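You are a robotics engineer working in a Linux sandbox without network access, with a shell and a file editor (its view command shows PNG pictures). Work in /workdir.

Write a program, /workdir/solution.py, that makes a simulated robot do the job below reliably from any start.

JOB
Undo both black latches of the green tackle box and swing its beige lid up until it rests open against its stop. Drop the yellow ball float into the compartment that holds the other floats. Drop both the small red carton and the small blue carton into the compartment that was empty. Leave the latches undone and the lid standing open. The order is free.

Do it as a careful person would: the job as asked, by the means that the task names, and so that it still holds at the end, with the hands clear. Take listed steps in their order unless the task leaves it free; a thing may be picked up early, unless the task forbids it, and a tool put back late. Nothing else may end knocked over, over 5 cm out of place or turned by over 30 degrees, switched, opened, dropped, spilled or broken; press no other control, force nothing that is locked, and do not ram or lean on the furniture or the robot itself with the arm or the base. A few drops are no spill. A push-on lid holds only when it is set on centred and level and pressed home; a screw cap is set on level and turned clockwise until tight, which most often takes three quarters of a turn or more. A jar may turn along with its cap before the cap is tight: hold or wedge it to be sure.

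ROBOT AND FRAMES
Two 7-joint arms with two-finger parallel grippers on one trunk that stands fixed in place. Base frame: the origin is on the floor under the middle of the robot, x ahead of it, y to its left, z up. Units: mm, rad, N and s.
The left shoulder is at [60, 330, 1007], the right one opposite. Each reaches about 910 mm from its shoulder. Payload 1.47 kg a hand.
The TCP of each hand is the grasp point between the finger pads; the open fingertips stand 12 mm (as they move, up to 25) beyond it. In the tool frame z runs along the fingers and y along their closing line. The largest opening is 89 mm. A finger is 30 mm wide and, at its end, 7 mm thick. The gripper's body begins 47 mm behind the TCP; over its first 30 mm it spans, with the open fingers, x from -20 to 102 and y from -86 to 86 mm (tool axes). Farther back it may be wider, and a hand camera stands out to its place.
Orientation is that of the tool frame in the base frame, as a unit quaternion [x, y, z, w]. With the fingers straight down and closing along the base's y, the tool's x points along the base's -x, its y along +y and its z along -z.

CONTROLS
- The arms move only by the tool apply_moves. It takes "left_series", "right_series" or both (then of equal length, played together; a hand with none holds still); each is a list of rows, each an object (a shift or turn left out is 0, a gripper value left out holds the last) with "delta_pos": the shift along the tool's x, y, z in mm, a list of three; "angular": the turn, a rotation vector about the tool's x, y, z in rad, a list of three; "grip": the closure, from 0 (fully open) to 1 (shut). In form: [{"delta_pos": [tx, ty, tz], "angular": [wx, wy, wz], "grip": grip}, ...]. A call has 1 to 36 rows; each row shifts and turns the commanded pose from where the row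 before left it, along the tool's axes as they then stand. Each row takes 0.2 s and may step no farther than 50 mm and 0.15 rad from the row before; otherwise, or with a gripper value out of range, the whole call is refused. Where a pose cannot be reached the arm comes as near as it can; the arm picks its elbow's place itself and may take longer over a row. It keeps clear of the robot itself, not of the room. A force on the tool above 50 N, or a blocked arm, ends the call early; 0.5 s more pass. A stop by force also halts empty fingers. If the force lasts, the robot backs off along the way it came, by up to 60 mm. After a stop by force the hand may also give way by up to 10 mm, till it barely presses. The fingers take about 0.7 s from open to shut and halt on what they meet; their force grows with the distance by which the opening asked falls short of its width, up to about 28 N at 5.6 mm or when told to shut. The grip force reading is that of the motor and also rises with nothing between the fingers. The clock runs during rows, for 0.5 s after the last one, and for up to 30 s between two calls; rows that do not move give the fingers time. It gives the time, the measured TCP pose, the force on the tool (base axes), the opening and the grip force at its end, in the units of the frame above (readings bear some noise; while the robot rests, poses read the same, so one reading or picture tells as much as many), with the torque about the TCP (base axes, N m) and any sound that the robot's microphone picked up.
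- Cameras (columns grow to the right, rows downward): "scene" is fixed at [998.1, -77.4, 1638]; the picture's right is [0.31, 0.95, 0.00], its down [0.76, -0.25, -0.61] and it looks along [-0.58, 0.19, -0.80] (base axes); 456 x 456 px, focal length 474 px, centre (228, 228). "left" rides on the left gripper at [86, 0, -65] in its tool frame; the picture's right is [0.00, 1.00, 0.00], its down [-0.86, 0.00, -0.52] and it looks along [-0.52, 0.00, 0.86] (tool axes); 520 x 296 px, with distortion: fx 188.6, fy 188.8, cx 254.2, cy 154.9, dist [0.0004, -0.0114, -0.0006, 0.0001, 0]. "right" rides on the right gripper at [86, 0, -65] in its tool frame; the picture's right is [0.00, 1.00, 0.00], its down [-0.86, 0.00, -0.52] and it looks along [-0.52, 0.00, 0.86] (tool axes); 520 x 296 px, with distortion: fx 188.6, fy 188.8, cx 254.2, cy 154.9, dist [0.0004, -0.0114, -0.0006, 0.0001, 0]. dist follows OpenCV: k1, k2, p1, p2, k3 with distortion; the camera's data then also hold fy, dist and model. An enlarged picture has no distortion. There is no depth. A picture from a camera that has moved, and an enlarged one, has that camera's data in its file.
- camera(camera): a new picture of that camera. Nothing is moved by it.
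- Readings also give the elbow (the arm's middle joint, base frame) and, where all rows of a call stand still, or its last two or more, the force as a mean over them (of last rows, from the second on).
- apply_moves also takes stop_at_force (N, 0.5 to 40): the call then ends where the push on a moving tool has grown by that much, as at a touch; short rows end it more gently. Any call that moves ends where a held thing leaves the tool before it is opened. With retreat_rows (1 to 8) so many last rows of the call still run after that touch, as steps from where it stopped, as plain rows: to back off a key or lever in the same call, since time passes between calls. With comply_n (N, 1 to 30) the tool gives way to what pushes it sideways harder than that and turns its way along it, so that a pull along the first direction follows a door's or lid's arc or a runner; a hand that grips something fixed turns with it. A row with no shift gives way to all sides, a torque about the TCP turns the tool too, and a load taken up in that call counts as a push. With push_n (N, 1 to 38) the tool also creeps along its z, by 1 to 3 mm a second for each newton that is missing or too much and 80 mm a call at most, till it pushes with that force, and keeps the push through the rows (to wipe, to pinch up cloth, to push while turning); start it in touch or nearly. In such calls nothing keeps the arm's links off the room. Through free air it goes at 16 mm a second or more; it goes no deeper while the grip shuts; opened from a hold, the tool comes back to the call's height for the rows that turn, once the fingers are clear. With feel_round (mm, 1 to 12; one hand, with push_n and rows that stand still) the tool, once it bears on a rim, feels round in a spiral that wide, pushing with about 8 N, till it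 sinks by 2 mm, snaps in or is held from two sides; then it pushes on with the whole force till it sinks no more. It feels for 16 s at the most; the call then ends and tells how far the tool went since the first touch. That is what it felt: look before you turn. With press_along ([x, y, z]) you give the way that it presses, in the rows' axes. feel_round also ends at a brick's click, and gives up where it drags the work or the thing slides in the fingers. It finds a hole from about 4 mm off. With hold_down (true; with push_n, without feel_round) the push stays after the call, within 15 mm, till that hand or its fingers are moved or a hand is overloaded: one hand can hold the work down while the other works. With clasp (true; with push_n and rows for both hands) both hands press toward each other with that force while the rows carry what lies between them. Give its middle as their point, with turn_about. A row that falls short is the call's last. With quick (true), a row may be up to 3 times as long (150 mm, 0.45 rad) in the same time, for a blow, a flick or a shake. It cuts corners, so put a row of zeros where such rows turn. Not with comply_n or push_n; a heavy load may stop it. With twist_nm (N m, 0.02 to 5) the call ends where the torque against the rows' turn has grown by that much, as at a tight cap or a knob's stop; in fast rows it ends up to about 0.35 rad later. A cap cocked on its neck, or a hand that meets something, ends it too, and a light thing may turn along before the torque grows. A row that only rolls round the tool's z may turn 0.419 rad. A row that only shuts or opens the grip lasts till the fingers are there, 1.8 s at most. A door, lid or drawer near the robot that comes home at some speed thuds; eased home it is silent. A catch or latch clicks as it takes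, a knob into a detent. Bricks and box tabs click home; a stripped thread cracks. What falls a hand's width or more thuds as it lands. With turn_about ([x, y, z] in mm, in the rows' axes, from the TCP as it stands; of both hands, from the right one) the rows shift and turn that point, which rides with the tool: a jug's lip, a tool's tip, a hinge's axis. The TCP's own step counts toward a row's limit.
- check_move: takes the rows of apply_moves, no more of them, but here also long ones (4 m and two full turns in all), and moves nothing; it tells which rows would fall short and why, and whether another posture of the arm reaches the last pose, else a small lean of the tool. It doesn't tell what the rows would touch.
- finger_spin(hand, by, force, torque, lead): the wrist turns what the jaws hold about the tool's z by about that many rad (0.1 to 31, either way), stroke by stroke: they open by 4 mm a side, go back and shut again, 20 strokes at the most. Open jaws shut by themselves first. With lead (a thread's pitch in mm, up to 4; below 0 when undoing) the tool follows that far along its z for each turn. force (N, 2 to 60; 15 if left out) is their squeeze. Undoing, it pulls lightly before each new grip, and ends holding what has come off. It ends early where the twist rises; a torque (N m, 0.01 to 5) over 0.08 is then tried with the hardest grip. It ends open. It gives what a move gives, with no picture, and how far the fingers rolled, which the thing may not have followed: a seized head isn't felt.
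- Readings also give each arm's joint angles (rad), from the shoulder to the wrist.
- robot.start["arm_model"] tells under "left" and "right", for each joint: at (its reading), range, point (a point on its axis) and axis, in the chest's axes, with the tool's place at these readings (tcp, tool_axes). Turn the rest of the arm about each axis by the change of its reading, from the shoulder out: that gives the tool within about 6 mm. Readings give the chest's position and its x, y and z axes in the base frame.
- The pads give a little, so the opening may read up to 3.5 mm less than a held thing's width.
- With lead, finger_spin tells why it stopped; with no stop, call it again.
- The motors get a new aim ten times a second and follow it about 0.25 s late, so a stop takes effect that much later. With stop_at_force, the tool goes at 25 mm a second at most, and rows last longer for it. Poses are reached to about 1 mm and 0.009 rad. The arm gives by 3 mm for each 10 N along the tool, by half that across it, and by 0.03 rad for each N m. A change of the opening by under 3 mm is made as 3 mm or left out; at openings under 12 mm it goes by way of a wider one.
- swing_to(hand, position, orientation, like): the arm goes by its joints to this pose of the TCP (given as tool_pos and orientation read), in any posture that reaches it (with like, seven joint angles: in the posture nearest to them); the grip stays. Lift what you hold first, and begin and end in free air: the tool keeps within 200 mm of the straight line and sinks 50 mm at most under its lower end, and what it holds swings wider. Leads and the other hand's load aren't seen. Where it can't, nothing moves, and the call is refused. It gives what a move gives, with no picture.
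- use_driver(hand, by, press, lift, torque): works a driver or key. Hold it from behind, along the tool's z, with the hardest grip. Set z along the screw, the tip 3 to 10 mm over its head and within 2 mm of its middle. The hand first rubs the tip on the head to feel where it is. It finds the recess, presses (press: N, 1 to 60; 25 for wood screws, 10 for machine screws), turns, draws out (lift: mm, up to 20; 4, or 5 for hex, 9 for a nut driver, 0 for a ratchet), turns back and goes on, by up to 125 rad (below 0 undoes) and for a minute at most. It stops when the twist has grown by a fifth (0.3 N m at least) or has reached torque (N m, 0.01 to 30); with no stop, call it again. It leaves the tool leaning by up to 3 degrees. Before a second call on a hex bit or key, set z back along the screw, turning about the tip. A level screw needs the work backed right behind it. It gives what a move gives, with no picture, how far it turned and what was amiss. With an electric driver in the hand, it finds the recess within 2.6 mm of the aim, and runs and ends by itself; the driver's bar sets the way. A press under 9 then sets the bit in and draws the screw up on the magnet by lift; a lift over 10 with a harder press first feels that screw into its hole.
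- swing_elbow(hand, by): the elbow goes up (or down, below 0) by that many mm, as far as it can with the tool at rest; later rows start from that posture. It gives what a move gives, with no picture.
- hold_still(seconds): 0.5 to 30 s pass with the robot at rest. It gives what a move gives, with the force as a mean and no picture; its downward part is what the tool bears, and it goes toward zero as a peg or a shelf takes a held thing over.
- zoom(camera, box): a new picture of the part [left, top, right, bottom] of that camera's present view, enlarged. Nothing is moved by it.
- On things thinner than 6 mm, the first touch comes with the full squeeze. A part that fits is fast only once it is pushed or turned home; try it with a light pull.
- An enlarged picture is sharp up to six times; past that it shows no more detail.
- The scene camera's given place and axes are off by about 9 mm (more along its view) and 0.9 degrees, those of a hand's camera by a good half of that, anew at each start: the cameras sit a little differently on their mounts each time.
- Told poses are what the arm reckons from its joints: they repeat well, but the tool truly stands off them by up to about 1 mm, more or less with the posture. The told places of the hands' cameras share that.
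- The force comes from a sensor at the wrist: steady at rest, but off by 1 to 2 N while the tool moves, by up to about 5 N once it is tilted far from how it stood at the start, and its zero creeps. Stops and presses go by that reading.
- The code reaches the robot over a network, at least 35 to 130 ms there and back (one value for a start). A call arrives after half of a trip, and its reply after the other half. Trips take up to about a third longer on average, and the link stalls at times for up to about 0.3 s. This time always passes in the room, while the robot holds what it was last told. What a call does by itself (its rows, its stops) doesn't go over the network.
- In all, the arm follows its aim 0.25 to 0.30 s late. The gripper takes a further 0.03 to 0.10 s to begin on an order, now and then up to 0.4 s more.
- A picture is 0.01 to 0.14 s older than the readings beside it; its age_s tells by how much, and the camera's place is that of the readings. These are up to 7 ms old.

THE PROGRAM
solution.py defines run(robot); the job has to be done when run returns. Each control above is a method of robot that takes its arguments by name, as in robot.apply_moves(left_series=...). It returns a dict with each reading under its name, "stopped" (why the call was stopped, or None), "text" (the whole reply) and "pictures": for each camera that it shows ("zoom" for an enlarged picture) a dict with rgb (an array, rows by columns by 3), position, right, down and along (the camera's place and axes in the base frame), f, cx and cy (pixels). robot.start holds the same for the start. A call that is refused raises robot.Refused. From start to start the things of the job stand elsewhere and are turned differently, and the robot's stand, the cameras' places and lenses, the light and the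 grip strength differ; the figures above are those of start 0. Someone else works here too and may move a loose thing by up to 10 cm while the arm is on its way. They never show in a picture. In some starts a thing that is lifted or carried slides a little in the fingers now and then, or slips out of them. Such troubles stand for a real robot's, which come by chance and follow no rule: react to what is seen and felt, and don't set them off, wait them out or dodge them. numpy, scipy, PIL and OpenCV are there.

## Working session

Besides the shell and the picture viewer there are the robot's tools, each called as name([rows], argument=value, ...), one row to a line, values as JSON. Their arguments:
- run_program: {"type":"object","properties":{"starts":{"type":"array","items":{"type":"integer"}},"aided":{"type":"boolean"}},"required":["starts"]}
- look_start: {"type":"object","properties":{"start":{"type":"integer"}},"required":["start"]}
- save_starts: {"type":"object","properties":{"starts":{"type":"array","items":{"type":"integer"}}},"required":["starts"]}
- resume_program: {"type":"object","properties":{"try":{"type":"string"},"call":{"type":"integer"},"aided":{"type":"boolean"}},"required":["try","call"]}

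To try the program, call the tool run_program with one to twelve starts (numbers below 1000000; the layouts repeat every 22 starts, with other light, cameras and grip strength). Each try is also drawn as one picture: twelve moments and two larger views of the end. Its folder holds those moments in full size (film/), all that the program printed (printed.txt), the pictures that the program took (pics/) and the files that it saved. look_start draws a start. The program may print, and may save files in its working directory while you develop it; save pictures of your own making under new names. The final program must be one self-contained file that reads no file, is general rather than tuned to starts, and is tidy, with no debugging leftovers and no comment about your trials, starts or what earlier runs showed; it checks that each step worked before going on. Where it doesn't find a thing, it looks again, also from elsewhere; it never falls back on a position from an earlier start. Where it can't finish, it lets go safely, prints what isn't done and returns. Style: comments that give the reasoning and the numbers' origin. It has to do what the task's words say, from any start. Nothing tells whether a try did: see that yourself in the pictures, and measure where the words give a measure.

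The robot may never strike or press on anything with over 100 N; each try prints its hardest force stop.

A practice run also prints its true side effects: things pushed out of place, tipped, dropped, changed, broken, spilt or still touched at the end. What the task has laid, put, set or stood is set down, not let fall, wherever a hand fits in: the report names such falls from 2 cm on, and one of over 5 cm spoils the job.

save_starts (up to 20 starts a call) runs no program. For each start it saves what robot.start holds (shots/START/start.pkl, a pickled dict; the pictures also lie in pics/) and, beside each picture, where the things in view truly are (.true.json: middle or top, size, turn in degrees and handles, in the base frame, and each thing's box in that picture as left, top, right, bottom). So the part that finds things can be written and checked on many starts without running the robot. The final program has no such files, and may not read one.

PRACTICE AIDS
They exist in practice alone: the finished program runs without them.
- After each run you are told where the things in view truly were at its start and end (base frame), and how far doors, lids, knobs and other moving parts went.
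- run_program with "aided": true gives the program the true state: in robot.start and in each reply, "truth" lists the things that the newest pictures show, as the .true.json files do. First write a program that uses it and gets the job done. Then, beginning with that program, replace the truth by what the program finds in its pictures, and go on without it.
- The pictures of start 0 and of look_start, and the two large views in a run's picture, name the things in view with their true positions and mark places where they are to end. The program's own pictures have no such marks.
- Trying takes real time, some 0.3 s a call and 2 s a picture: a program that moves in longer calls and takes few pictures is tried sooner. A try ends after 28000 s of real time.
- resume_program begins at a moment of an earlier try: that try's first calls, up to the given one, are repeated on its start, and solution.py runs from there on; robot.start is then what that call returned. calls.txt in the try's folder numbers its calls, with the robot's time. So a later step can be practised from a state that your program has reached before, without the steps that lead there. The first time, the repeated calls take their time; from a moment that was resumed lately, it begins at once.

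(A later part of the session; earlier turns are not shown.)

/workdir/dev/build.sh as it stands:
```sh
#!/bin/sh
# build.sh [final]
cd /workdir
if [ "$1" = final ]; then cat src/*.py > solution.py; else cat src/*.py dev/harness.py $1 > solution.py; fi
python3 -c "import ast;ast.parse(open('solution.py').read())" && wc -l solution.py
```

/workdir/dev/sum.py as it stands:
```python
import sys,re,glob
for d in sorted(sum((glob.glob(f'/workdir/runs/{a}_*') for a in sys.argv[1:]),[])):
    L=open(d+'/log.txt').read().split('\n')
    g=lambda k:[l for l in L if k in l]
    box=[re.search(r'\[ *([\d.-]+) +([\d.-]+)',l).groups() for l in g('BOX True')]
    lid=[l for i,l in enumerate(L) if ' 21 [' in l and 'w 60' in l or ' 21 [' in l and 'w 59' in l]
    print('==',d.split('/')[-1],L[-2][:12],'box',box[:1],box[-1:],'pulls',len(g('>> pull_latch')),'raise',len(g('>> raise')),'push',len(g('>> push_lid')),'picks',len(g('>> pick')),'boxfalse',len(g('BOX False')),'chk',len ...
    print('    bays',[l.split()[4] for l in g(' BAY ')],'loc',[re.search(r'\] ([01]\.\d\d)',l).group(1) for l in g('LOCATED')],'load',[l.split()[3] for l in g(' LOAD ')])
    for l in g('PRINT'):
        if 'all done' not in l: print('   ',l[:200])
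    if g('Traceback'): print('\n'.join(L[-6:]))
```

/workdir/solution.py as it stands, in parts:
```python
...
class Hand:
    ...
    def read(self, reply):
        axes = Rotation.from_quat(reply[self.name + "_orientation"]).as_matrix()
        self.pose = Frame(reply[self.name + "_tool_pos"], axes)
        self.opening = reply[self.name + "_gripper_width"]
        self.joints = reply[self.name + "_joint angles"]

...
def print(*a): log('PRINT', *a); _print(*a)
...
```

run_program(starts=[92,93,94,95,96,97,98,99,100,101], aided=true)

```text
start 92: the program ran to its end; ended at 342 s after 214 calls; force stops 0; side effects: none; picture: runs/036_start92/film.png
truly, at the start (base frame, mm): left tackle box latch middle [561.0, 195.0, 823.0], turned to -0.0 degrees (shut 0.0, open 80.0); right tackle box latch middle [561.0, 5.0, 823.0], turned to -0.0 degrees (shut 0.0, open 80.0); tackle box lid middle [649.0, 100.0, 827.0], turned to -0.0 degrees (shut 0.0, open 104.0); fishing float middle [548.0, -362.0, 778.0], turned -136.0 degrees; carton of swivels middle [579.0, -447.0, 770.0], turned 170.0 degrees; carton of snaps middle [609.0, 318.0, 770.0], turned -6.0 degrees
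truly, at the end (base frame, mm): left tackle box latch middle [549.0, 191.0, 807.0], turned to 80.0 degrees (shut 0.0, open 80.0); right tackle box latch middle [551.0, 2.0, 807.0], turned to 80.0 degrees (shut 0.0, open 80.0); tackle box lid middle [771.0, 99.0, 906.0], turned to 104.0 degrees (shut 0.0, open 104.0); fishing float middle [660.0, 65.0, 782.0], turned -132.0 degrees; tackle box float compartment top [659.0, 97.0, 764.0], turned -89.0 degrees; carton of swivels middle [699.0, -17.0, 774.0], turned -88.0 degrees; tackle box flasher compartment top [660.0, -5.0, 764.0], turned -89.0 degrees; carton of snaps middle [640.0, -7.0, 774.0], turned 46.0 degrees; small lead sinker middle [595.0, 206.0, 770.0], turned -92.0 degrees; small lead sinker middle [624.0, 198.0, 770.0], turned -99.0 degrees; medium lead sinker middle [656.0, 206.0, 772.0], turned -79.0 degrees
truly, parts that move: left tackle box latch turns from 0 (shut) to 80 (open) degrees: -0 at the start, -0 to 80 on the way, 80 at the end; right tackle box latch turns from 0 (shut) to 80 (open) degrees: -0 at the start, -0 to 80 on the way, 80 at the end; tackle box lid turns from 0 (shut) to 104 (open) degrees: -0 at the start, -0 to 104 on the way, 104 at the end
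all done

start 93: the program ran to its end; ended at 354 s after 237 calls; force stops 0; side effects: none; picture: runs/036_start93/film.png
truly, at the start (base frame, mm): left tackle box latch middle [561.0, 195.0, 823.0], turned to -0.0 degrees (shut 0.0, open 80.0); right tackle box latch middle [561.0, 5.0, 823.0], turned to -0.0 degrees (shut 0.0, open 80.0); tackle box lid middle [649.0, 100.0, 827.0], turned to -0.0 degrees (shut 0.0, open 104.0); fishing float middle [519.0, -265.0, 778.0], turned -127.0 degrees; carton of swivels middle [683.0, -183.0, 770.0], turned -128.0 degrees; carton of snaps middle [682.0, 403.0, 770.0], turned 14.0 degrees
truly, at the end (base frame, mm): left tackle box latch middle [553.0, 190.0, 807.0], turned to 80.0 degrees (shut 0.0, open 80.0); right tackle box latch middle [557.0, 1.0, 807.0], turned to 80.0 degrees (shut 0.0, open 80.0); tackle box lid middle [776.0, 100.0, 906.0], turned to 104.0 degrees (shut 0.0, open 104.0); fishing float middle [676.0, 71.0, 782.0], turned -167.0 degrees; tackle box float compartment top [663.0, 97.0, 764.0], turned -89.0 degrees; carton of swivels middle [708.0, -13.0, 774.0], turned -89.0 degrees; tackle box flasher compartment top [666.0, -5.0, 764.0], turned -89.0 degrees; carton of snaps middle [647.0, -17.0, 774.0], turned 91.0 degrees; small lead sinker middle [598.0, 206.0, 770.0], turned -91.0 degrees; small lead sinker middle [628.0, 198.0, 770.0], turned -98.0 degrees; medium lead sinker middle [660.0, 206.0, 772.0], turned -79.0 degrees
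truly, parts that move: left tackle box latch turns from 0 (shut) to 80 (open) degrees: -0 at the start, -0 to 80 on the way, 80 at the end; right tackle box latch turns from 0 (shut) to 80 (open) degrees: -0 at the start, -0 to 80 on the way, 80 at the end; tackle box lid turns from 0 (shut) to 104 (open) degrees: -0 at the start, -0 to 104 on the way, 104 at the end
trying the yellow float again, since it slipped out of the right hand
all done

start 94: the program ran to its end; ended at 354 s after 221 calls; force stops 0; side effects: none; picture: runs/036_start94/film.png
truly, at the start (base frame, mm): left tackle box latch middle [561.0, 145.0, 823.0], turned to -0.0 degrees (shut 0.0, open 80.0); right tackle box latch middle [561.0, -45.0, 823.0], turned to -0.0 degrees (shut 0.0, open 80.0); tackle box lid middle [649.0, 50.0, 827.0], turned to -0.0 degrees (shut 0.0, open 104.0); fishing float middle [653.0, -150.0, 778.0], turned -31.0 degrees; carton of swivels middle [516.0, -303.0, 770.0], turned -146.0 degrees; carton of snaps middle [690.0, 333.0, 770.0], turned -112.0 degrees
truly, at the end (base frame, mm): left tackle box latch middle [546.0, 141.0, 807.0], turned to 80.0 degrees (shut 0.0, open 80.0); right tackle box latch middle [552.0, -49.0, 807.0], turned to 80.0 degrees (shut 0.0, open 80.0); tackle box lid middle [770.0, 53.0, 906.0], turned to 104.0 degrees (shut 0.0, open 104.0); fishing float middle [658.0, 22.0, 782.0], turned -19.0 degrees; tackle box float compartment top [657.0, 48.0, 764.0], turned -88.0 degrees; carton of swivels middle [697.0, -59.0, 774.0], turned -88.0 degrees; tackle box flasher compartment top [661.0, -54.0, 764.0], turned -88.0 degrees; carton of snaps middle [634.0, -46.0, 774.0], turned -118.0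 degrees; small lead sinker middle [592.0, 156.0, 770.0], turned -91.0 degrees; small lead sinker middle [622.0, 149.0, 770.0], turned -97.0 degrees
truly, parts that move: left tackle box latch turns from 0 (shut) to 80 (open) degrees: -0 at the start, -0 to 80 on the way, 80 at the end; right tackle box latch turns from 0 (shut) to 80 (open) degrees: -0 at the start, -0 to 80 on the way, 80 at the end; tackle box lid turns from 0 (shut) to 104 (open) degrees: -0 at the start, -0 to 104 on the way, 104 at the end
all done

start 95: the program ran to its end; ended at 353 s after 228 calls; force stops 0; side effects: none; picture: runs/036_start95/film.png
truly, at the start (base frame, mm): left tackle box latch middle [561.0, 145.0, 823.0], turned to -0.0 degrees (shut 0.0, open 80.0); right tackle box latch middle [561.0, -45.0, 823.0], turned to -0.0 degrees (shut 0.0, open 80.0); tackle box lid middle [649.0, 50.0, 827.0], turned to -0.0 degrees (shut 0.0, open 104.0); fishing float middle [711.0, -298.0, 778.0], turned 127.0 degrees; carton of swivels middle [505.0, -473.0, 770.0], turned -35.0 degrees; carton of snaps middle [718.0, 316.0, 770.0], turned 63.0 degrees
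truly, at the end (base frame, mm): left tackle box latch middle [552.0, 146.0, 807.0], turned to 80.0 degrees (shut 0.0, open 80.0); right tackle box latch middle [551.0, -44.0, 807.0], turned to 80.0 degrees (shut 0.0, open 80.0); tackle box lid middle [772.0, 51.0, 906.0], turned to 104.0 degrees (shut 0.0, open 104.0); fishing float middle [661.0, 17.0, 782.0], turned 139.0 degrees; tackle box float compartment top [660.0, 50.0, 764.0], turned -90.0 degrees; carton of swivels middle [697.0, -60.0, 774.0], turned -91.0 degrees; tackle box flasher compartment top [659.0, -52.0, 764.0], turned -90.0 degrees; carton of snaps middle [635.0, -36.0, 774.0], turned 90.0 degrees; small lead sinker middle [598.0, 161.0, 770.0], turned -93.0 degrees; small lead sinker middle [627.0, 152.0, 770.0], turned -99.0 degrees
truly, parts that move: left tackle box latch turns from 0 (shut) to 80 (open) degrees: -0 at the start, -0 to 80 on the way, 80 at the end; right tackle box latch turns from 0 (shut) to 80 (open) degrees: -0 at the start, -0 to 80 on the way, 80 at the end; tackle box lid turns from 0 (shut) to 104 (open) degrees: -0 at the start, -0 to 104 on the way, 104 at the end
trying the yellow float again, since it no longer lies where it was seen
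all done

start 96: the program ran to its end; ended at 331 s after 211 calls; force stops 0; side effects: none; picture: runs/036_start96/film.png
truly, at the start (base frame, mm): left tackle box latch middle [561.0, 145.0, 823.0], turned to -0.0 degrees (shut 0.0, open 80.0); right tackle box latch middle [561.0, -45.0, 823.0], turned to -0.0 degrees (shut 0.0, open 80.0); tackle box lid middle [649.0, 50.0, 827.0], turned to -0.0 degrees (shut 0.0, open 104.0); fishing float middle [657.0, -166.0, 778.0], turned -91.0 degrees; carton of swivels middle [615.0, -438.0, 770.0], turned -110.0 degrees; carton of snaps middle [627.0, 344.0, 770.0], turned 40.0 degrees
truly, at the end (base frame, mm): left tackle box latch middle [554.0, 139.0, 807.0], turned to 80.0 degrees (shut 0.0, open 80.0); right tackle box latch middle [561.0, -51.0, 807.0], turned to 80.0 degrees (shut 0.0, open 80.0); tackle box lid middle [778.0, 53.0, 906.0], turned to 104.0 degrees (shut 0.0, open 104.0); fishing float middle [672.0, 18.0, 782.0], turned -86.0 degrees; tackle box float compartment top [666.0, 48.0, 764.0], turned -88.0 degrees; carton of swivels middle [710.0, -62.0, 774.0], turned -88.0 degrees; tackle box flasher compartment top [670.0, -54.0, 764.0], turned -88.0 degrees; carton of snaps middle [646.0, -51.0, 774.0], turned 122.0 degrees; small lead sinker middle [599.0, 155.0, 770.0], turned -90.0 degrees; small lead sinker middle [629.0, 148.0, 770.0], turned -97.0 degrees
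truly, parts that move: left tackle box latch turns from 0 (shut) to 80 (open) degrees: -0 at the start, -0 to 80 on the way, 80 at the end; right tackle box latch turns from 0 (shut) to 80 (open) degrees: -0 at the start, -0 to 80 on the way, 80 at the end; tackle box lid turns from 0 (shut) to 104 (open) degrees: -0 at the start, -0 to 104 on the way, 104 at the end
all done

start 97: the program ran to its end; ended at 333 s after 223 calls; force stops 0; side effects: none; picture: runs/036_start97/film.png
truly, at the start (base frame, mm): left tackle box latch middle [511.0, 95.0, 823.0], turned to -0.0 degrees (shut 0.0, open 80.0); right tackle box latch middle [511.0, -95.0, 823.0], turned to -0.0 degrees (shut 0.0, open 80.0); tackle box lid middle [599.0, 0.0, 827.0], turned to -0.0 degrees (shut 0.0, open 104.0); fishing float middle [479.0, -222.0, 778.0], turned 28.0 degrees; carton of swivels middle [653.0, -244.0, 770.0], turned 53.0 degrees; carton of snaps middle [634.0, 295.0, 770.0], turned -123.0 degrees
truly, at the end (base frame, mm): left tackle box latch middle [498.0, 89.0, 807.0], turned to 80.0 degrees (shut 0.0, open 80.0); right tackle box latch middle [504.0, -101.0, 807.0], turned to 80.0 degrees (shut 0.0, open 80.0); tackle box lid middle [722.0, 1.0, 906.0], turned to 104.0 degrees (shut 0.0, open 104.0); fishing float middle [615.0, -34.0, 782.0], turned 26.0 degrees; tackle box float compartment top [610.0, -4.0, 764.0], turned -88.0 degrees; carton of swivels middle [650.0, -109.0, 774.0], turned 91.0 degrees; tackle box flasher compartment top [613.0, -105.0, 764.0], turned -88.0 degrees; carton of snaps middle [587.0, -100.0, 774.0], turned -119.0 degrees; small lead sinker middle [544.0, 105.0, 770.0], turned -91.0 degrees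; small lead sinker middle [574.0, 97.0, 770.0], turned -97.0 degrees
truly, parts that move: left tackle box latch turns from 0 (shut) to 80 (open) degrees: -0 at the start, -0 to 80 on the way, 80 at the end; right tackle box latch turns from 0 (shut) to 80 (open) degrees: -0 at the start, -0 to 80 on the way, 80 at the end; tackle box lid turns from 0 (shut) to 104 (open) degrees: -0 at the start, -0 to 104 on the way, 104 at the end
trying the blue carton again, since it no longer lies where it was seen
all done

start 98: the program ran to its end; ended at 361 s after 232 calls; force stops 0; side effects: none; picture: runs/036_start98/film.png
truly, at the start (base frame, mm): left tackle box latch middle [511.0, 95.0, 823.0], turned to -0.0 degrees (shut 0.0, open 80.0); right tackle box latch middle [511.0, -95.0, 823.0], turned to -0.0 degrees (shut 0.0, open 80.0); tackle box lid middle [599.0, 0.0, 827.0], turned to -0.0 degrees (shut 0.0, open 104.0); fishing float middle [557.0, -430.0, 778.0], turned 146.0 degrees; carton of swivels middle [467.0, -120.0, 770.0], turned -140.0 degrees; carton of snaps middle [536.0, 270.0, 770.0], turned 129.0 degrees
truly, at the end (base frame, mm): left tackle box latch middle [504.0, 89.0, 807.0], turned to 80.0 degrees (shut 0.0, open 80.0); right tackle box latch middle [503.0, -101.0, 807.0], turned to 80.0 degrees (shut 0.0, open 80.0); tackle box lid middle [725.0, -6.0, 906.0], turned to 104.0 degrees (shut 0.0, open 104.0); fishing float middle [653.0, 18.0, 782.0], turned 147.0 degrees; tackle box float compartment top [612.0, -7.0, 764.0], turned -90.0 degrees; carton of swivels middle [652.0, -123.0, 774.0], turned -90.0 degrees; tackle box flasher compartment top [612.0, -109.0, 764.0], turned -90.0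 degrees; carton of snaps middle [591.0, -104.0, 774.0], turned 119.0 degrees; small lead sinker middle [550.0, 103.0, 770.0], turned -92.0 degrees; small lead sinker middle [579.0, 95.0, 770.0], turned -99.0 degrees
truly, parts that move: left tackle box latch turns from 0 (shut) to 80 (open) degrees: -0 at the start, -0 to 80 on the way, 80 at the end; right tackle box latch turns from 0 (shut) to 80 (open) degrees: -0 at the start, -0 to 80 on the way, 80 at the end; tackle box lid turns from 0 (shut) to 104 (open) degrees: -0 at the start, -0 to 104 on the way, 104 at the end
trying the red carton again, since it no longer lies where it was seen
all done

start 99: the program ran to its end; ended at 351 s after 229 calls; force stops 0; side effects: none; picture: runs/036_start99/film.png
truly, at the start (base frame, mm): left tackle box latch middle [561.0, 145.0, 823.0], turned to -0.0 degrees (shut 0.0, open 80.0); right tackle box latch middle [561.0, -45.0, 823.0], turned to -0.0 degrees (shut 0.0, open 80.0); tackle box lid middle [649.0, 50.0, 827.0], turned to -0.0 degrees (shut 0.0, open 104.0); fishing float middle [583.0, -272.0, 778.0], turned -93.0 degrees; carton of swivels middle [502.0, -399.0, 770.0], turned -68.0 degrees; carton of snaps middle [501.0, 132.0, 770.0], turned 129.0 degrees
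truly, at the end (base frame, mm): left tackle box latch middle [552.0, 145.0, 807.0], turned to 80.0 degrees (shut 0.0, open 80.0); right tackle box latch middle [553.0, -45.0, 807.0], turned to 80.0 degrees (shut 0.0, open 80.0); tackle box lid middle [773.0, 52.0, 906.0], turned to 104.0 degrees (shut 0.0, open 104.0); fishing float middle [662.0, 17.0, 782.0], turned -97.0 degrees; tackle box float compartment top [661.0, 50.0, 764.0], turned -90.0 degrees; carton of swivels middle [702.0, -59.0, 774.0], turned -91.0 degrees; tackle box flasher compartment top [662.0, -52.0, 764.0], turned -90.0 degrees; carton of snaps middle [638.0, -60.0, 774.0], turned 150.0 degrees; small lead sinker middle [597.0, 160.0, 770.0], turned -92.0 degrees; small lead sinker middle [627.0, 151.0, 770.0], turned -99.0 degrees
truly, parts that move: left tackle box latch turns from 0 (shut) to 80 (open) degrees: -0 at the start, -0 to 80 on the way, 80 at the end; right tackle box latch turns from 0 (shut) to 80 (open) degrees: -0 at the start, -0 to 80 on the way, 80 at the end; tackle box lid turns from 0 (shut) to 104 (open) degrees: -0 at the start, -0 to 104 on the way, 104 at the end
trying the yellow float again, since it no longer lies where it was seen
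all done

start 100: the program ran to its end; ended at 357 s after 228 calls; force stops 0; side effects: none; picture: runs/036_start100/film.png
truly, at the start (base frame, mm): left tackle box latch middle [561.0, 145.0, 823.0], turned to -0.0 degrees (shut 0.0, open 80.0); right tackle box latch middle [561.0, -45.0, 823.0], turned to -0.0 degrees (shut 0.0, open 80.0); tackle box lid middle [649.0, 50.0, 827.0], turned to -0.0 degrees (shut 0.0, open 104.0); fishing float middle [519.0, -392.0, 778.0], turned 78.0 degrees; carton of swivels middle [541.0, -285.0, 770.0], turned -94.0 degrees; carton of snaps middle [694.0, 272.0, 770.0], turned -128.0 degrees
truly, at the end (base frame, mm): left tackle box latch middle [549.0, 147.0, 807.0], turned to 80.0 degrees (shut 0.0, open 80.0); right tackle box latch middle [549.0, -43.0, 807.0], turned to 80.0 degrees (shut 0.0, open 80.0); tackle box lid middle [770.0, 52.0, 906.0], turned to 104.0 degrees (shut 0.0, open 104.0); fishing float middle [654.0, 23.0, 782.0], turned 80.0 degrees; tackle box float compartment top [657.0, 51.0, 764.0], turned -90.0 degrees; carton of swivels middle [691.0, -59.0, 774.0], turned -89.0 degrees; tackle box flasher compartment top [657.0, -51.0, 764.0], turned -90.0 degrees; carton of snaps middle [629.0, -51.0, 774.0], turned -121.0 degrees; small lead sinker middle [595.0, 161.0, 770.0], turned -92.0 degrees; small lead sinker middle [624.0, 153.0, 770.0], turned -99.0 degrees
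truly, parts that move: left tackle box latch turns from 0 (shut) to 80 (open) degrees: -0 at the start, -0 to 80 on the way, 80 at the end; right tackle box latch turns from 0 (shut) to 80 (open) degrees: -0 at the start, -0 to 80 on the way, 80 at the end; tackle box lid turns from 0 (shut) to 104 (open) degrees: -0 at the start, -0 to 104 on the way, 104 at the end
all done

start 101: the program ran to its end; ended at 353 s after 225 calls; force stops 0; side effects: none; picture: runs/036_start101/film.png
truly, at the start (base frame, mm): left tackle box latch middle [561.0, 145.0, 823.0], turned to -0.0 degrees (shut 0.0, open 80.0); right tackle box latch middle [561.0, -45.0, 823.0], turned to -0.0 degrees (shut 0.0, open 80.0); tackle box lid middle [649.0, 50.0, 827.0], turned to -0.0 degrees (shut 0.0, open 104.0); fishing float middle [521.0, -52.0, 778.0], turned -91.0 degrees; carton of swivels middle [601.0, -440.0, 770.0], turned -136.0 degrees; carton of snaps middle [638.0, 326.0, 770.0], turned -24.0 degrees
truly, at the end (base frame, mm): left tackle box latch middle [551.0, 139.0, 807.0], turned to 80.0 degrees (shut 0.0, open 80.0); right tackle box latch middle [561.0, -51.0, 807.0], turned to 80.0 degrees (shut 0.0, open 80.0); tackle box lid middle [776.0, 56.0, 906.0], turned to 104.0 degrees (shut 0.0, open 104.0); fishing float middle [723.0, 79.0, 782.0], turned -12.0 degrees; tackle box float compartment top [664.0, 49.0, 764.0], turned -87.0 degrees; carton of swivels middle [711.0, -65.0, 774.0], turned -86.0 degrees; tackle box flasher compartment top [669.0, -53.0, 764.0], turned -87.0 degrees; carton of snaps middle [654.0, -59.0, 774.0], turned -117.0 degrees; small lead sinker middle [596.0, 156.0, 770.0], turned -89.0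 degrees; small lead sinker middle [626.0, 149.0, 770.0], turned -96.0 degrees
truly, parts that move: left tackle box latch turns from 0 (shut) to 80 (open) degrees: -0 at the start, -0 to 80 on the way, 80 at the end; right tackle box latch turns from 0 (shut) to 80 (open) degrees: -0 at the start, -0 to 80 on the way, 80 at the end; tackle box lid turns from 0 (shut) to 104 (open) degrees: -0 at the start, -0 to 104 on the way, 104 at the end
all done
```

```bash
cd /workdir; python3 dev/sum.py 036 | cut -c1-260; grep -n -B12 -A25 "slipped out" runs/036_start93/log.txt | cut -c1-200 | head -70
```

```text
== 036_start100   357 #228 P box [('650.9', '50.4')] [('660.6', '54.2')] pulls 4 raise 1 push 1 picks 3 boxfalse 0 chk 0 moved 0 / 3 ['F [1.1, -2.4, 8.0]']
    bays ['0.000', '0.329', '0.089'] loc ['0.97', '0.77', '0.92', '0.95', '0.95', '0.91'] load ['0.89', '0.89', '0.81', '0.80', '0.90', '0.88']
== 036_start101   353 #225 P box [('651.9', '49.1')] [('667.9', '48.7')] pulls 3 raise 1 push 1 picks 3 boxfalse 0 chk 0 moved 0 / 3 ['F [0.2, -0.6, 6.2]']
    bays ['0.000', '0.338', '0.100'] loc ['0.92', '0.81', '0.88', '0.96', '0.93', '0.90'] load ['0.90', '0.90', '0.50', '0.91', '0.91', '0.90']
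== 036_start92   341 #214 P box [('651.2', '97.2')] [('661.1', '95.2')] pulls 2 raise 1 push 1 picks 3 boxfalse 0 chk 0 moved 0 / 3 ['F [0.5, 3.9, 4.4]']
    bays ['0.000', '0.337', '0.125'] loc ['0.97', '0.72', '0.94', '0.93', '0.96', '0.96'] load ['0.91', '0.91', '0.91', '0.92', '0.93', '0.93']
== 036_start93   354 #237 P box [('650.7', '99.9')] [('665.4', '97.4')] pulls 2 raise 1 push 1 picks 4 boxfalse 0 chk 0 moved 0 / 3 ['F [0.0, -2.1, 4.0]']
    bays ['0.000', '0.330', '0.106'] loc ['0.97', '0.92', '0.76', '0.91', '0.92', '0.94', '0.89'] load ['0.91', '0.90', '0.43', '0.88', '0.87', '0.89']
      204 #127 PRINT trying the yellow float again, since it slipped out of the right hand
== 036_start94   353 #221 P box [('649.2', '51.1')] [('657.7', '49.9')] pulls 3 raise 1 push 1 picks 3 boxfalse 0 chk 0 moved 0 / 3 ['F [0.3, -0.5, 6.6]']
    bays ['0.000', '0.336', '0.046'] loc ['0.94', '0.77', '0.93', '0.96', '0.97', '0.94'] load ['0.83', '0.86', '0.81', '0.87', '0.91', '0.90']
== 036_start95   352 #228 P box [('650.9', '50.1')] [('663.1', '50.8')] pulls 2 raise 1 push 1 picks 4 boxfalse 0 chk 0 moved 0 / 3 ['F [0.1, 0.1, 4.5]']
    bays ['0.000', '0.325', '0.095'] loc ['0.97', '0.90', '0.76', '0.91', '0.92', '0.92', '0.90'] load ['0.91', '0.94', '0.61', '0.90', '0.88', '0.78']
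      201 #118 PRINT trying the yellow float again, since it no longer lies where it was seen
== 036_start96   330 #211 P box [('650.7', '49.7')] [('668.2', '48.7')] pulls 2 raise 1 push 1 picks 3 boxfalse 0 chk 0 moved 0 / 3 ['F [0.9, -1.3, 6.2]']
    bays ['0.000', '0.336', '0.100'] loc ['0.96', '0.80', '0.95', '0.91', '0.95', '0.95'] load ['0.87', '0.78', '0.91', '0.90', '0.91', '0.91']
== 036_start97   333 #223 P box [('600.3', '-1.3')] [('611.8', '-4.1')] pulls 2 raise 1 push 1 picks 4 boxfalse 0 chk 0 moved 0 / 3 ['F [0.6, 2.2, 5.2]']
    bays ['0.000', '0.334', '0.087'] loc ['0.96', '0.77', '0.97', '0.94', '0.92', '0.96', '0.94'] load ['0.92', '0.93', '0.78', '0.91', '0.92', '0.92']
      228 #143 PRINT trying the blue carton again, since it no longer lies where it was seen
== 036_start98   361 #232 P box [('600.3', '-1.2')] [('614.3', '-8.2')] pulls 2 raise 1 push 1 picks 4 boxfalse 0 chk 0 moved 1 / 3 ['F [0.4, 0.5, 5.5]']
    bays ['0.000', '0.346', '0.079'] loc ['0.97', '0.76', '0.94', '0.92', '0.90', '0.87', '0.90'] load ['0.88', '0.88', '0.86', '0.74', '0.92', '0.90', '0.87']
      295 #182 PRINT trying the red carton again, since it no longer lies where it was seen
== 036_start99   351 #229 P box [('650.6', '49.')] [('662.8', '50.')] pulls 2 raise 1 push 1 picks 4 boxfalse 0 chk 0 moved 0 / 3 ['F [-0.1, 1.3, 4.6]']
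    bays ['0.000', '0.332', '0.122'] loc ['0.98', '0.90', '0.78', '0.92', '0.92', '0.91', '0.89'] load ['0.86', '0.86', '0.79', '0.78', '0.89', '0.76']
      201 #122 PRINT trying the yellow float again, since it no longer lies where it was seen
102-  195 #118 PRE [1.3 0.  0. ] err [-0.3  1.1 -0.2] yaw 0 tilt (1, 0)
103-  196 #119   mv r 1 [519.8, -263.4, 834.0] F [-0.3, -0.1, 0.4] w 48.5 0.0 q [ 0.2  0.2 -0. ] 
104-  198 #120   mv r 2 [520.0, -263.7, 788.5] F [0.3, -0.2, 0.4] w 48.5 0.0 q [ 0.2  0.3 -0. ] 
105-  198 #121 PRE [ 0.  -0.1  0. ] err [ 1.   1.1 -0.2] yaw 0 tilt (1, 0)
106-  199 #122   mv r 1 [520.0, -263.7, 788.7] F [0.2, -0.3, 0.6] w 30.4 18.8 q [ 0.2  0.3 -0. ] 
107-  199 #122 >> put
108-  199 #123 LOW 3
109-  200 #124   mv r 1 [519.9, -263.7, 800.8] F [0.7, -0.5, 0.0] w 30.4 17.7 q [ 0.2  0.2 -0. ] 
110-  202 #125   mv r 9 [582.5, -195.6, 800.6] F [0.4, -0.5, 0.1] w 26.0 4.4 q [ 0.3  0.5 -0. ] ['stopped in row 4 (right hand): the held thing left the tool; the commanded pose is now the measured on
111-  202 #125 >> release
112-  203 #126   mv r 1 [582.3, -195.4, 800.8] F [0.2, -0.1, 0.2] w 37.6 0.0 q [ 0.3  0.5 -0. ] 
113-  204 #127   mv r 3 [582.1, -195.5, 864.8] F [0.0, -0.1, 0.0] w 37.6 0.0 q [0.2 0.3 0. ] 
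114:  204 #127 PRINT trying the yellow float again, since it slipped out of the right hand
115-  207 #129   mv r 8 [400.7, -329.9, 1106.6] F [0.2, -0.3, 0.4] w 37.6 0.0 q [ 0.2 -0.5 -0.1] 
116-  211 #132   mv r 7 [578.1, -198.1, 934.4] F [0.6, -0.2, 0.4] w 88.3 0.1 q [0.2 0.2 0.1] 
117-  211 #133   seen blue carton [('0.92', [685.0, -182.0, 770.0], 10)] err [ 2.4  1.2 -0.2] yaw -3 tilt (0, 0)
118-  211 #133   seen yellow float [('0.95', [584.0, -218.0, 775.0], 0)] err [-1.7  2.5 -0.2] yaw 0 tilt (40, 42)
119-  215 #135   mv r 10 [584.6, -221.7, 934.3] F [0.0, -0.2, 0.2] w 88.3 0.0 q [ 0.3  0.2 -0.1] 
120-  215 #136   seen blue carton [('0.92', [685.0, -182.0, 770.0], 10)] err [ 2.   1.3 -0.2] yaw 1 tilt (0, 0)
121-  215 #136   seen yellow float [('0.94', [585.0, -217.0, 775.0], 0)] err [-0.5  2.7 -0.2] yaw 0 tilt (38, 42)
122-  215 #136   JOINT 2 0.93 ([0.0, 0.0, 0.0], 37) err [-0.3  2.  -1.7] yaw 0 tilt (37, 42)
123-  220 #138   mv r 12 [625.9, -269.3, 919.9] F [0.3, 0.0, 0.4] w 88.3 0.0 q [-0.1  0.6  0.1] 
124-  220 #139   seen blue carton [('0.91', [685.0, -181.0, 770.0], 10)] err [ 2.3  1.8 -0.2] yaw -1 tilt (0, 0)
125-  220 #139   seen yellow float [('0.93', [585.0, -218.0, 775.0], 0)] err [-0.8  2.1 -0.2] yaw 0 tilt (6, 42)
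126-  220 #139   JOINT 3 0.92 ([0.0, 0.0, 0.0], 39) err [-1.2  2.6 -0.3] yaw 0 tilt (39, 42)
127-  220 #139 LOCATED yellow float [ 584.8 -217.4  774.7] 0.92 err [-1.2  2.6 -0.3] yaw 0 tilt (39, 42) bay None
128-  220 #141 LANDING (array([  0. , -28. ,  35.2]), array([ 16. ,   0.4, -88.7]))
129-  220 #141 GRASP right [ 584.8 -217.4  789.4] [  0.    0.  -88.7] 30.0 48 1
130-  220 #141 >> pick
131-  229 #143   mv r 14 [583.9, -218.4, 848.6] F [0.6, -0.5, 0.5] w 48.5 0.0 q [ 0.3  0.4 -0.1] 
132-  229 #144 PRE [ 0.5 -0.3  0. ] err [-1.2  2.6 -0.3] yaw 0 tilt (39, 42)
133-  230 #145   mv r 1 [584.0, -218.0, 833.4] F [0.3, 0.0, 0.3] w 48.5 0.0 q [ 0.3  0.4 -0.1] 
134-  233 #146   mv r 2 [583.6, -218.3, 788.2] F [-0.1, -0.1, 0.5] w 48.5 0.1 q [ 0.3  0.5 -0.1] 
135-  233 #147 PRE [ 1.  -2.3  0. ] err [-0.7  2.2 -0.3] yaw 0 tilt (39, 42)
136-  234 #148   mv r 1 [583.5, -218.4, 788.4] F [0.2, 0.1, 0.7] w 30.8 18.4 q [ 0.3  0.5 -0.1] 
137-  234 #148 >> put
138-  234 #149 LOW 3
139-  235 #150   mv r 1 [583.3, -218.3, 799.7] F [0.2, 0.0, 0.4] w 30.8 18.5 q [ 0.3  0.4 -0.1] 
```

View /workdir/runs/036_start93/film.png

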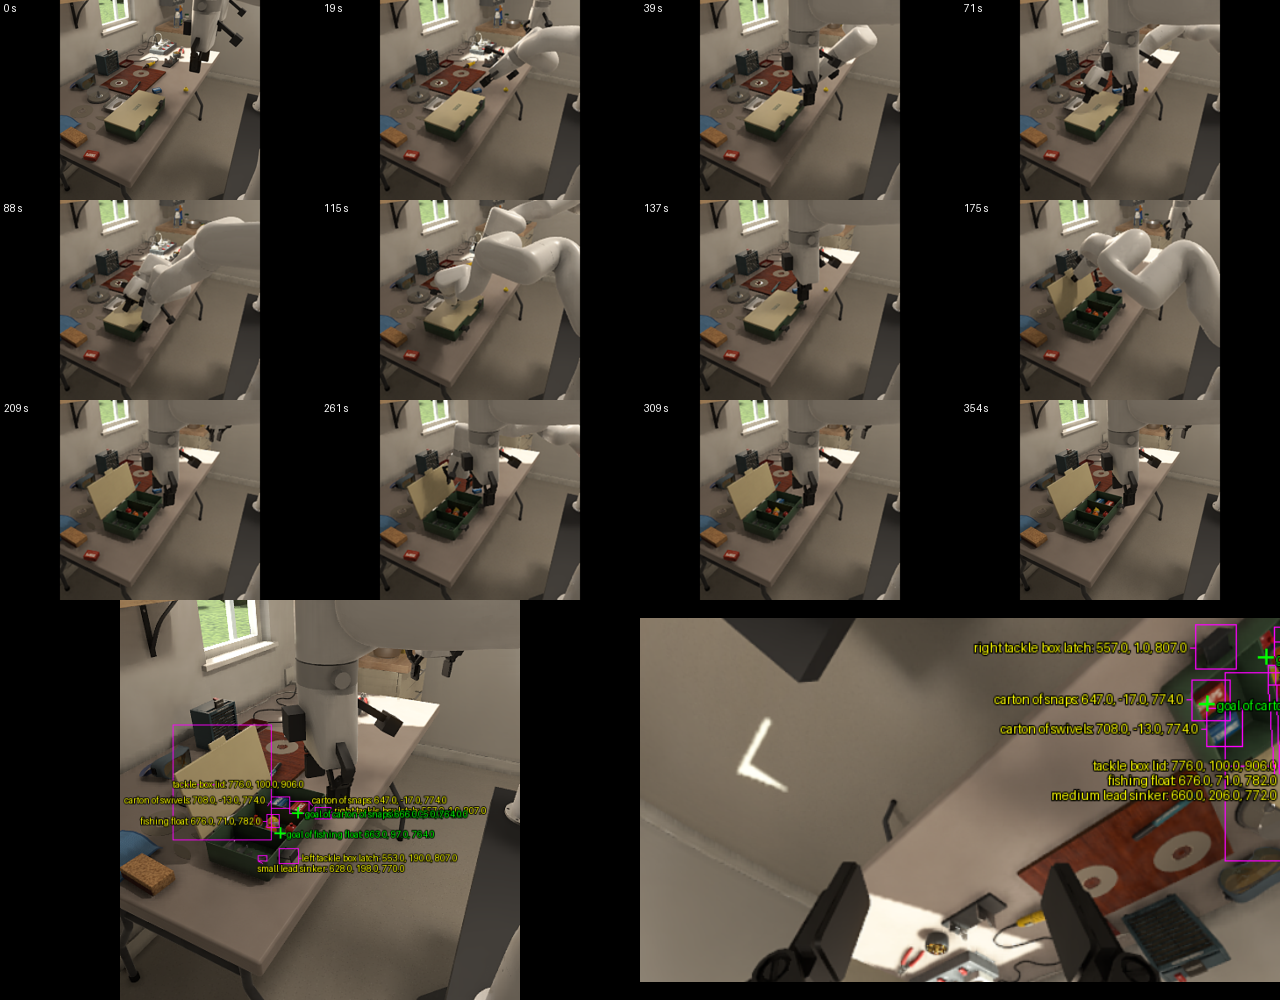

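```bash
cd /workdir && dev/build.sh final && python3 - <<'E'
import re
s=open('solution.py').read()
print('open(' in s.replace('is_open(',''), 'pickle' in s, 'truth' in s, max(map(len,s.split('\n'))))
print([l for l in s.split('\n') if re.search(r'\btrial|\brun \d|\bstart \d|earlier|debug|TODO',l)])
print(re.findall(r'.*\n*# -----.*',s)[:8])
E
cp solution.py dev/final_candidate_1.py; md5sum solution.py
```

```text
1634 solution.py
False False False 120
['    def misses(trial):', '        values[free] = trial', '        best = least_squares(lambda trial: np.concatenate(misses(trial) + [0.3 * values[4:] / mount_spread]),', '        trial = moved(values)', '        cost = 0.001 * min(trial.tilt(), 25) + 0.005 * min(abs(trial.bottom() - ground), 12)', '        return np.mean([patch.match(trial) for patch in patches]) - cost']
['    """A step did not work; the text tells why."""\n\n\n# ------------------------------------------------------------------------------------ geometry', '        return self.grid.take(np.ravel_multi_index(cells, self.grid.shape, mode="clip")).min(-1)\n\n\n# ------------------------------------------------------------------------------- the gripper', '                          + [solid.surface(18) for solid in HAND_BODY])\n\n\n# ------------------------------------------------------------------------------------ the box', '        return self.frame.place[2] + (0.0 if self.bay_at(point) is None else FLOOR)\n\n\n# ------------------------------------------------------------------------------------- seeing', '            floats.append(solid)\n\n\n# ------------------------------------------------------------------------------------ the arms', '        return Picture(data, self.eye, fingers + list(others))\n\n\n# -------------------------------------------------------------------------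 choosing the grips', '    return cheapest_first(options, judge)\n\n\n# ------------------------------------------------------------------------------------- the job']
0b3b5660fbdd1d2f62001248a2079aab  solution.py
```

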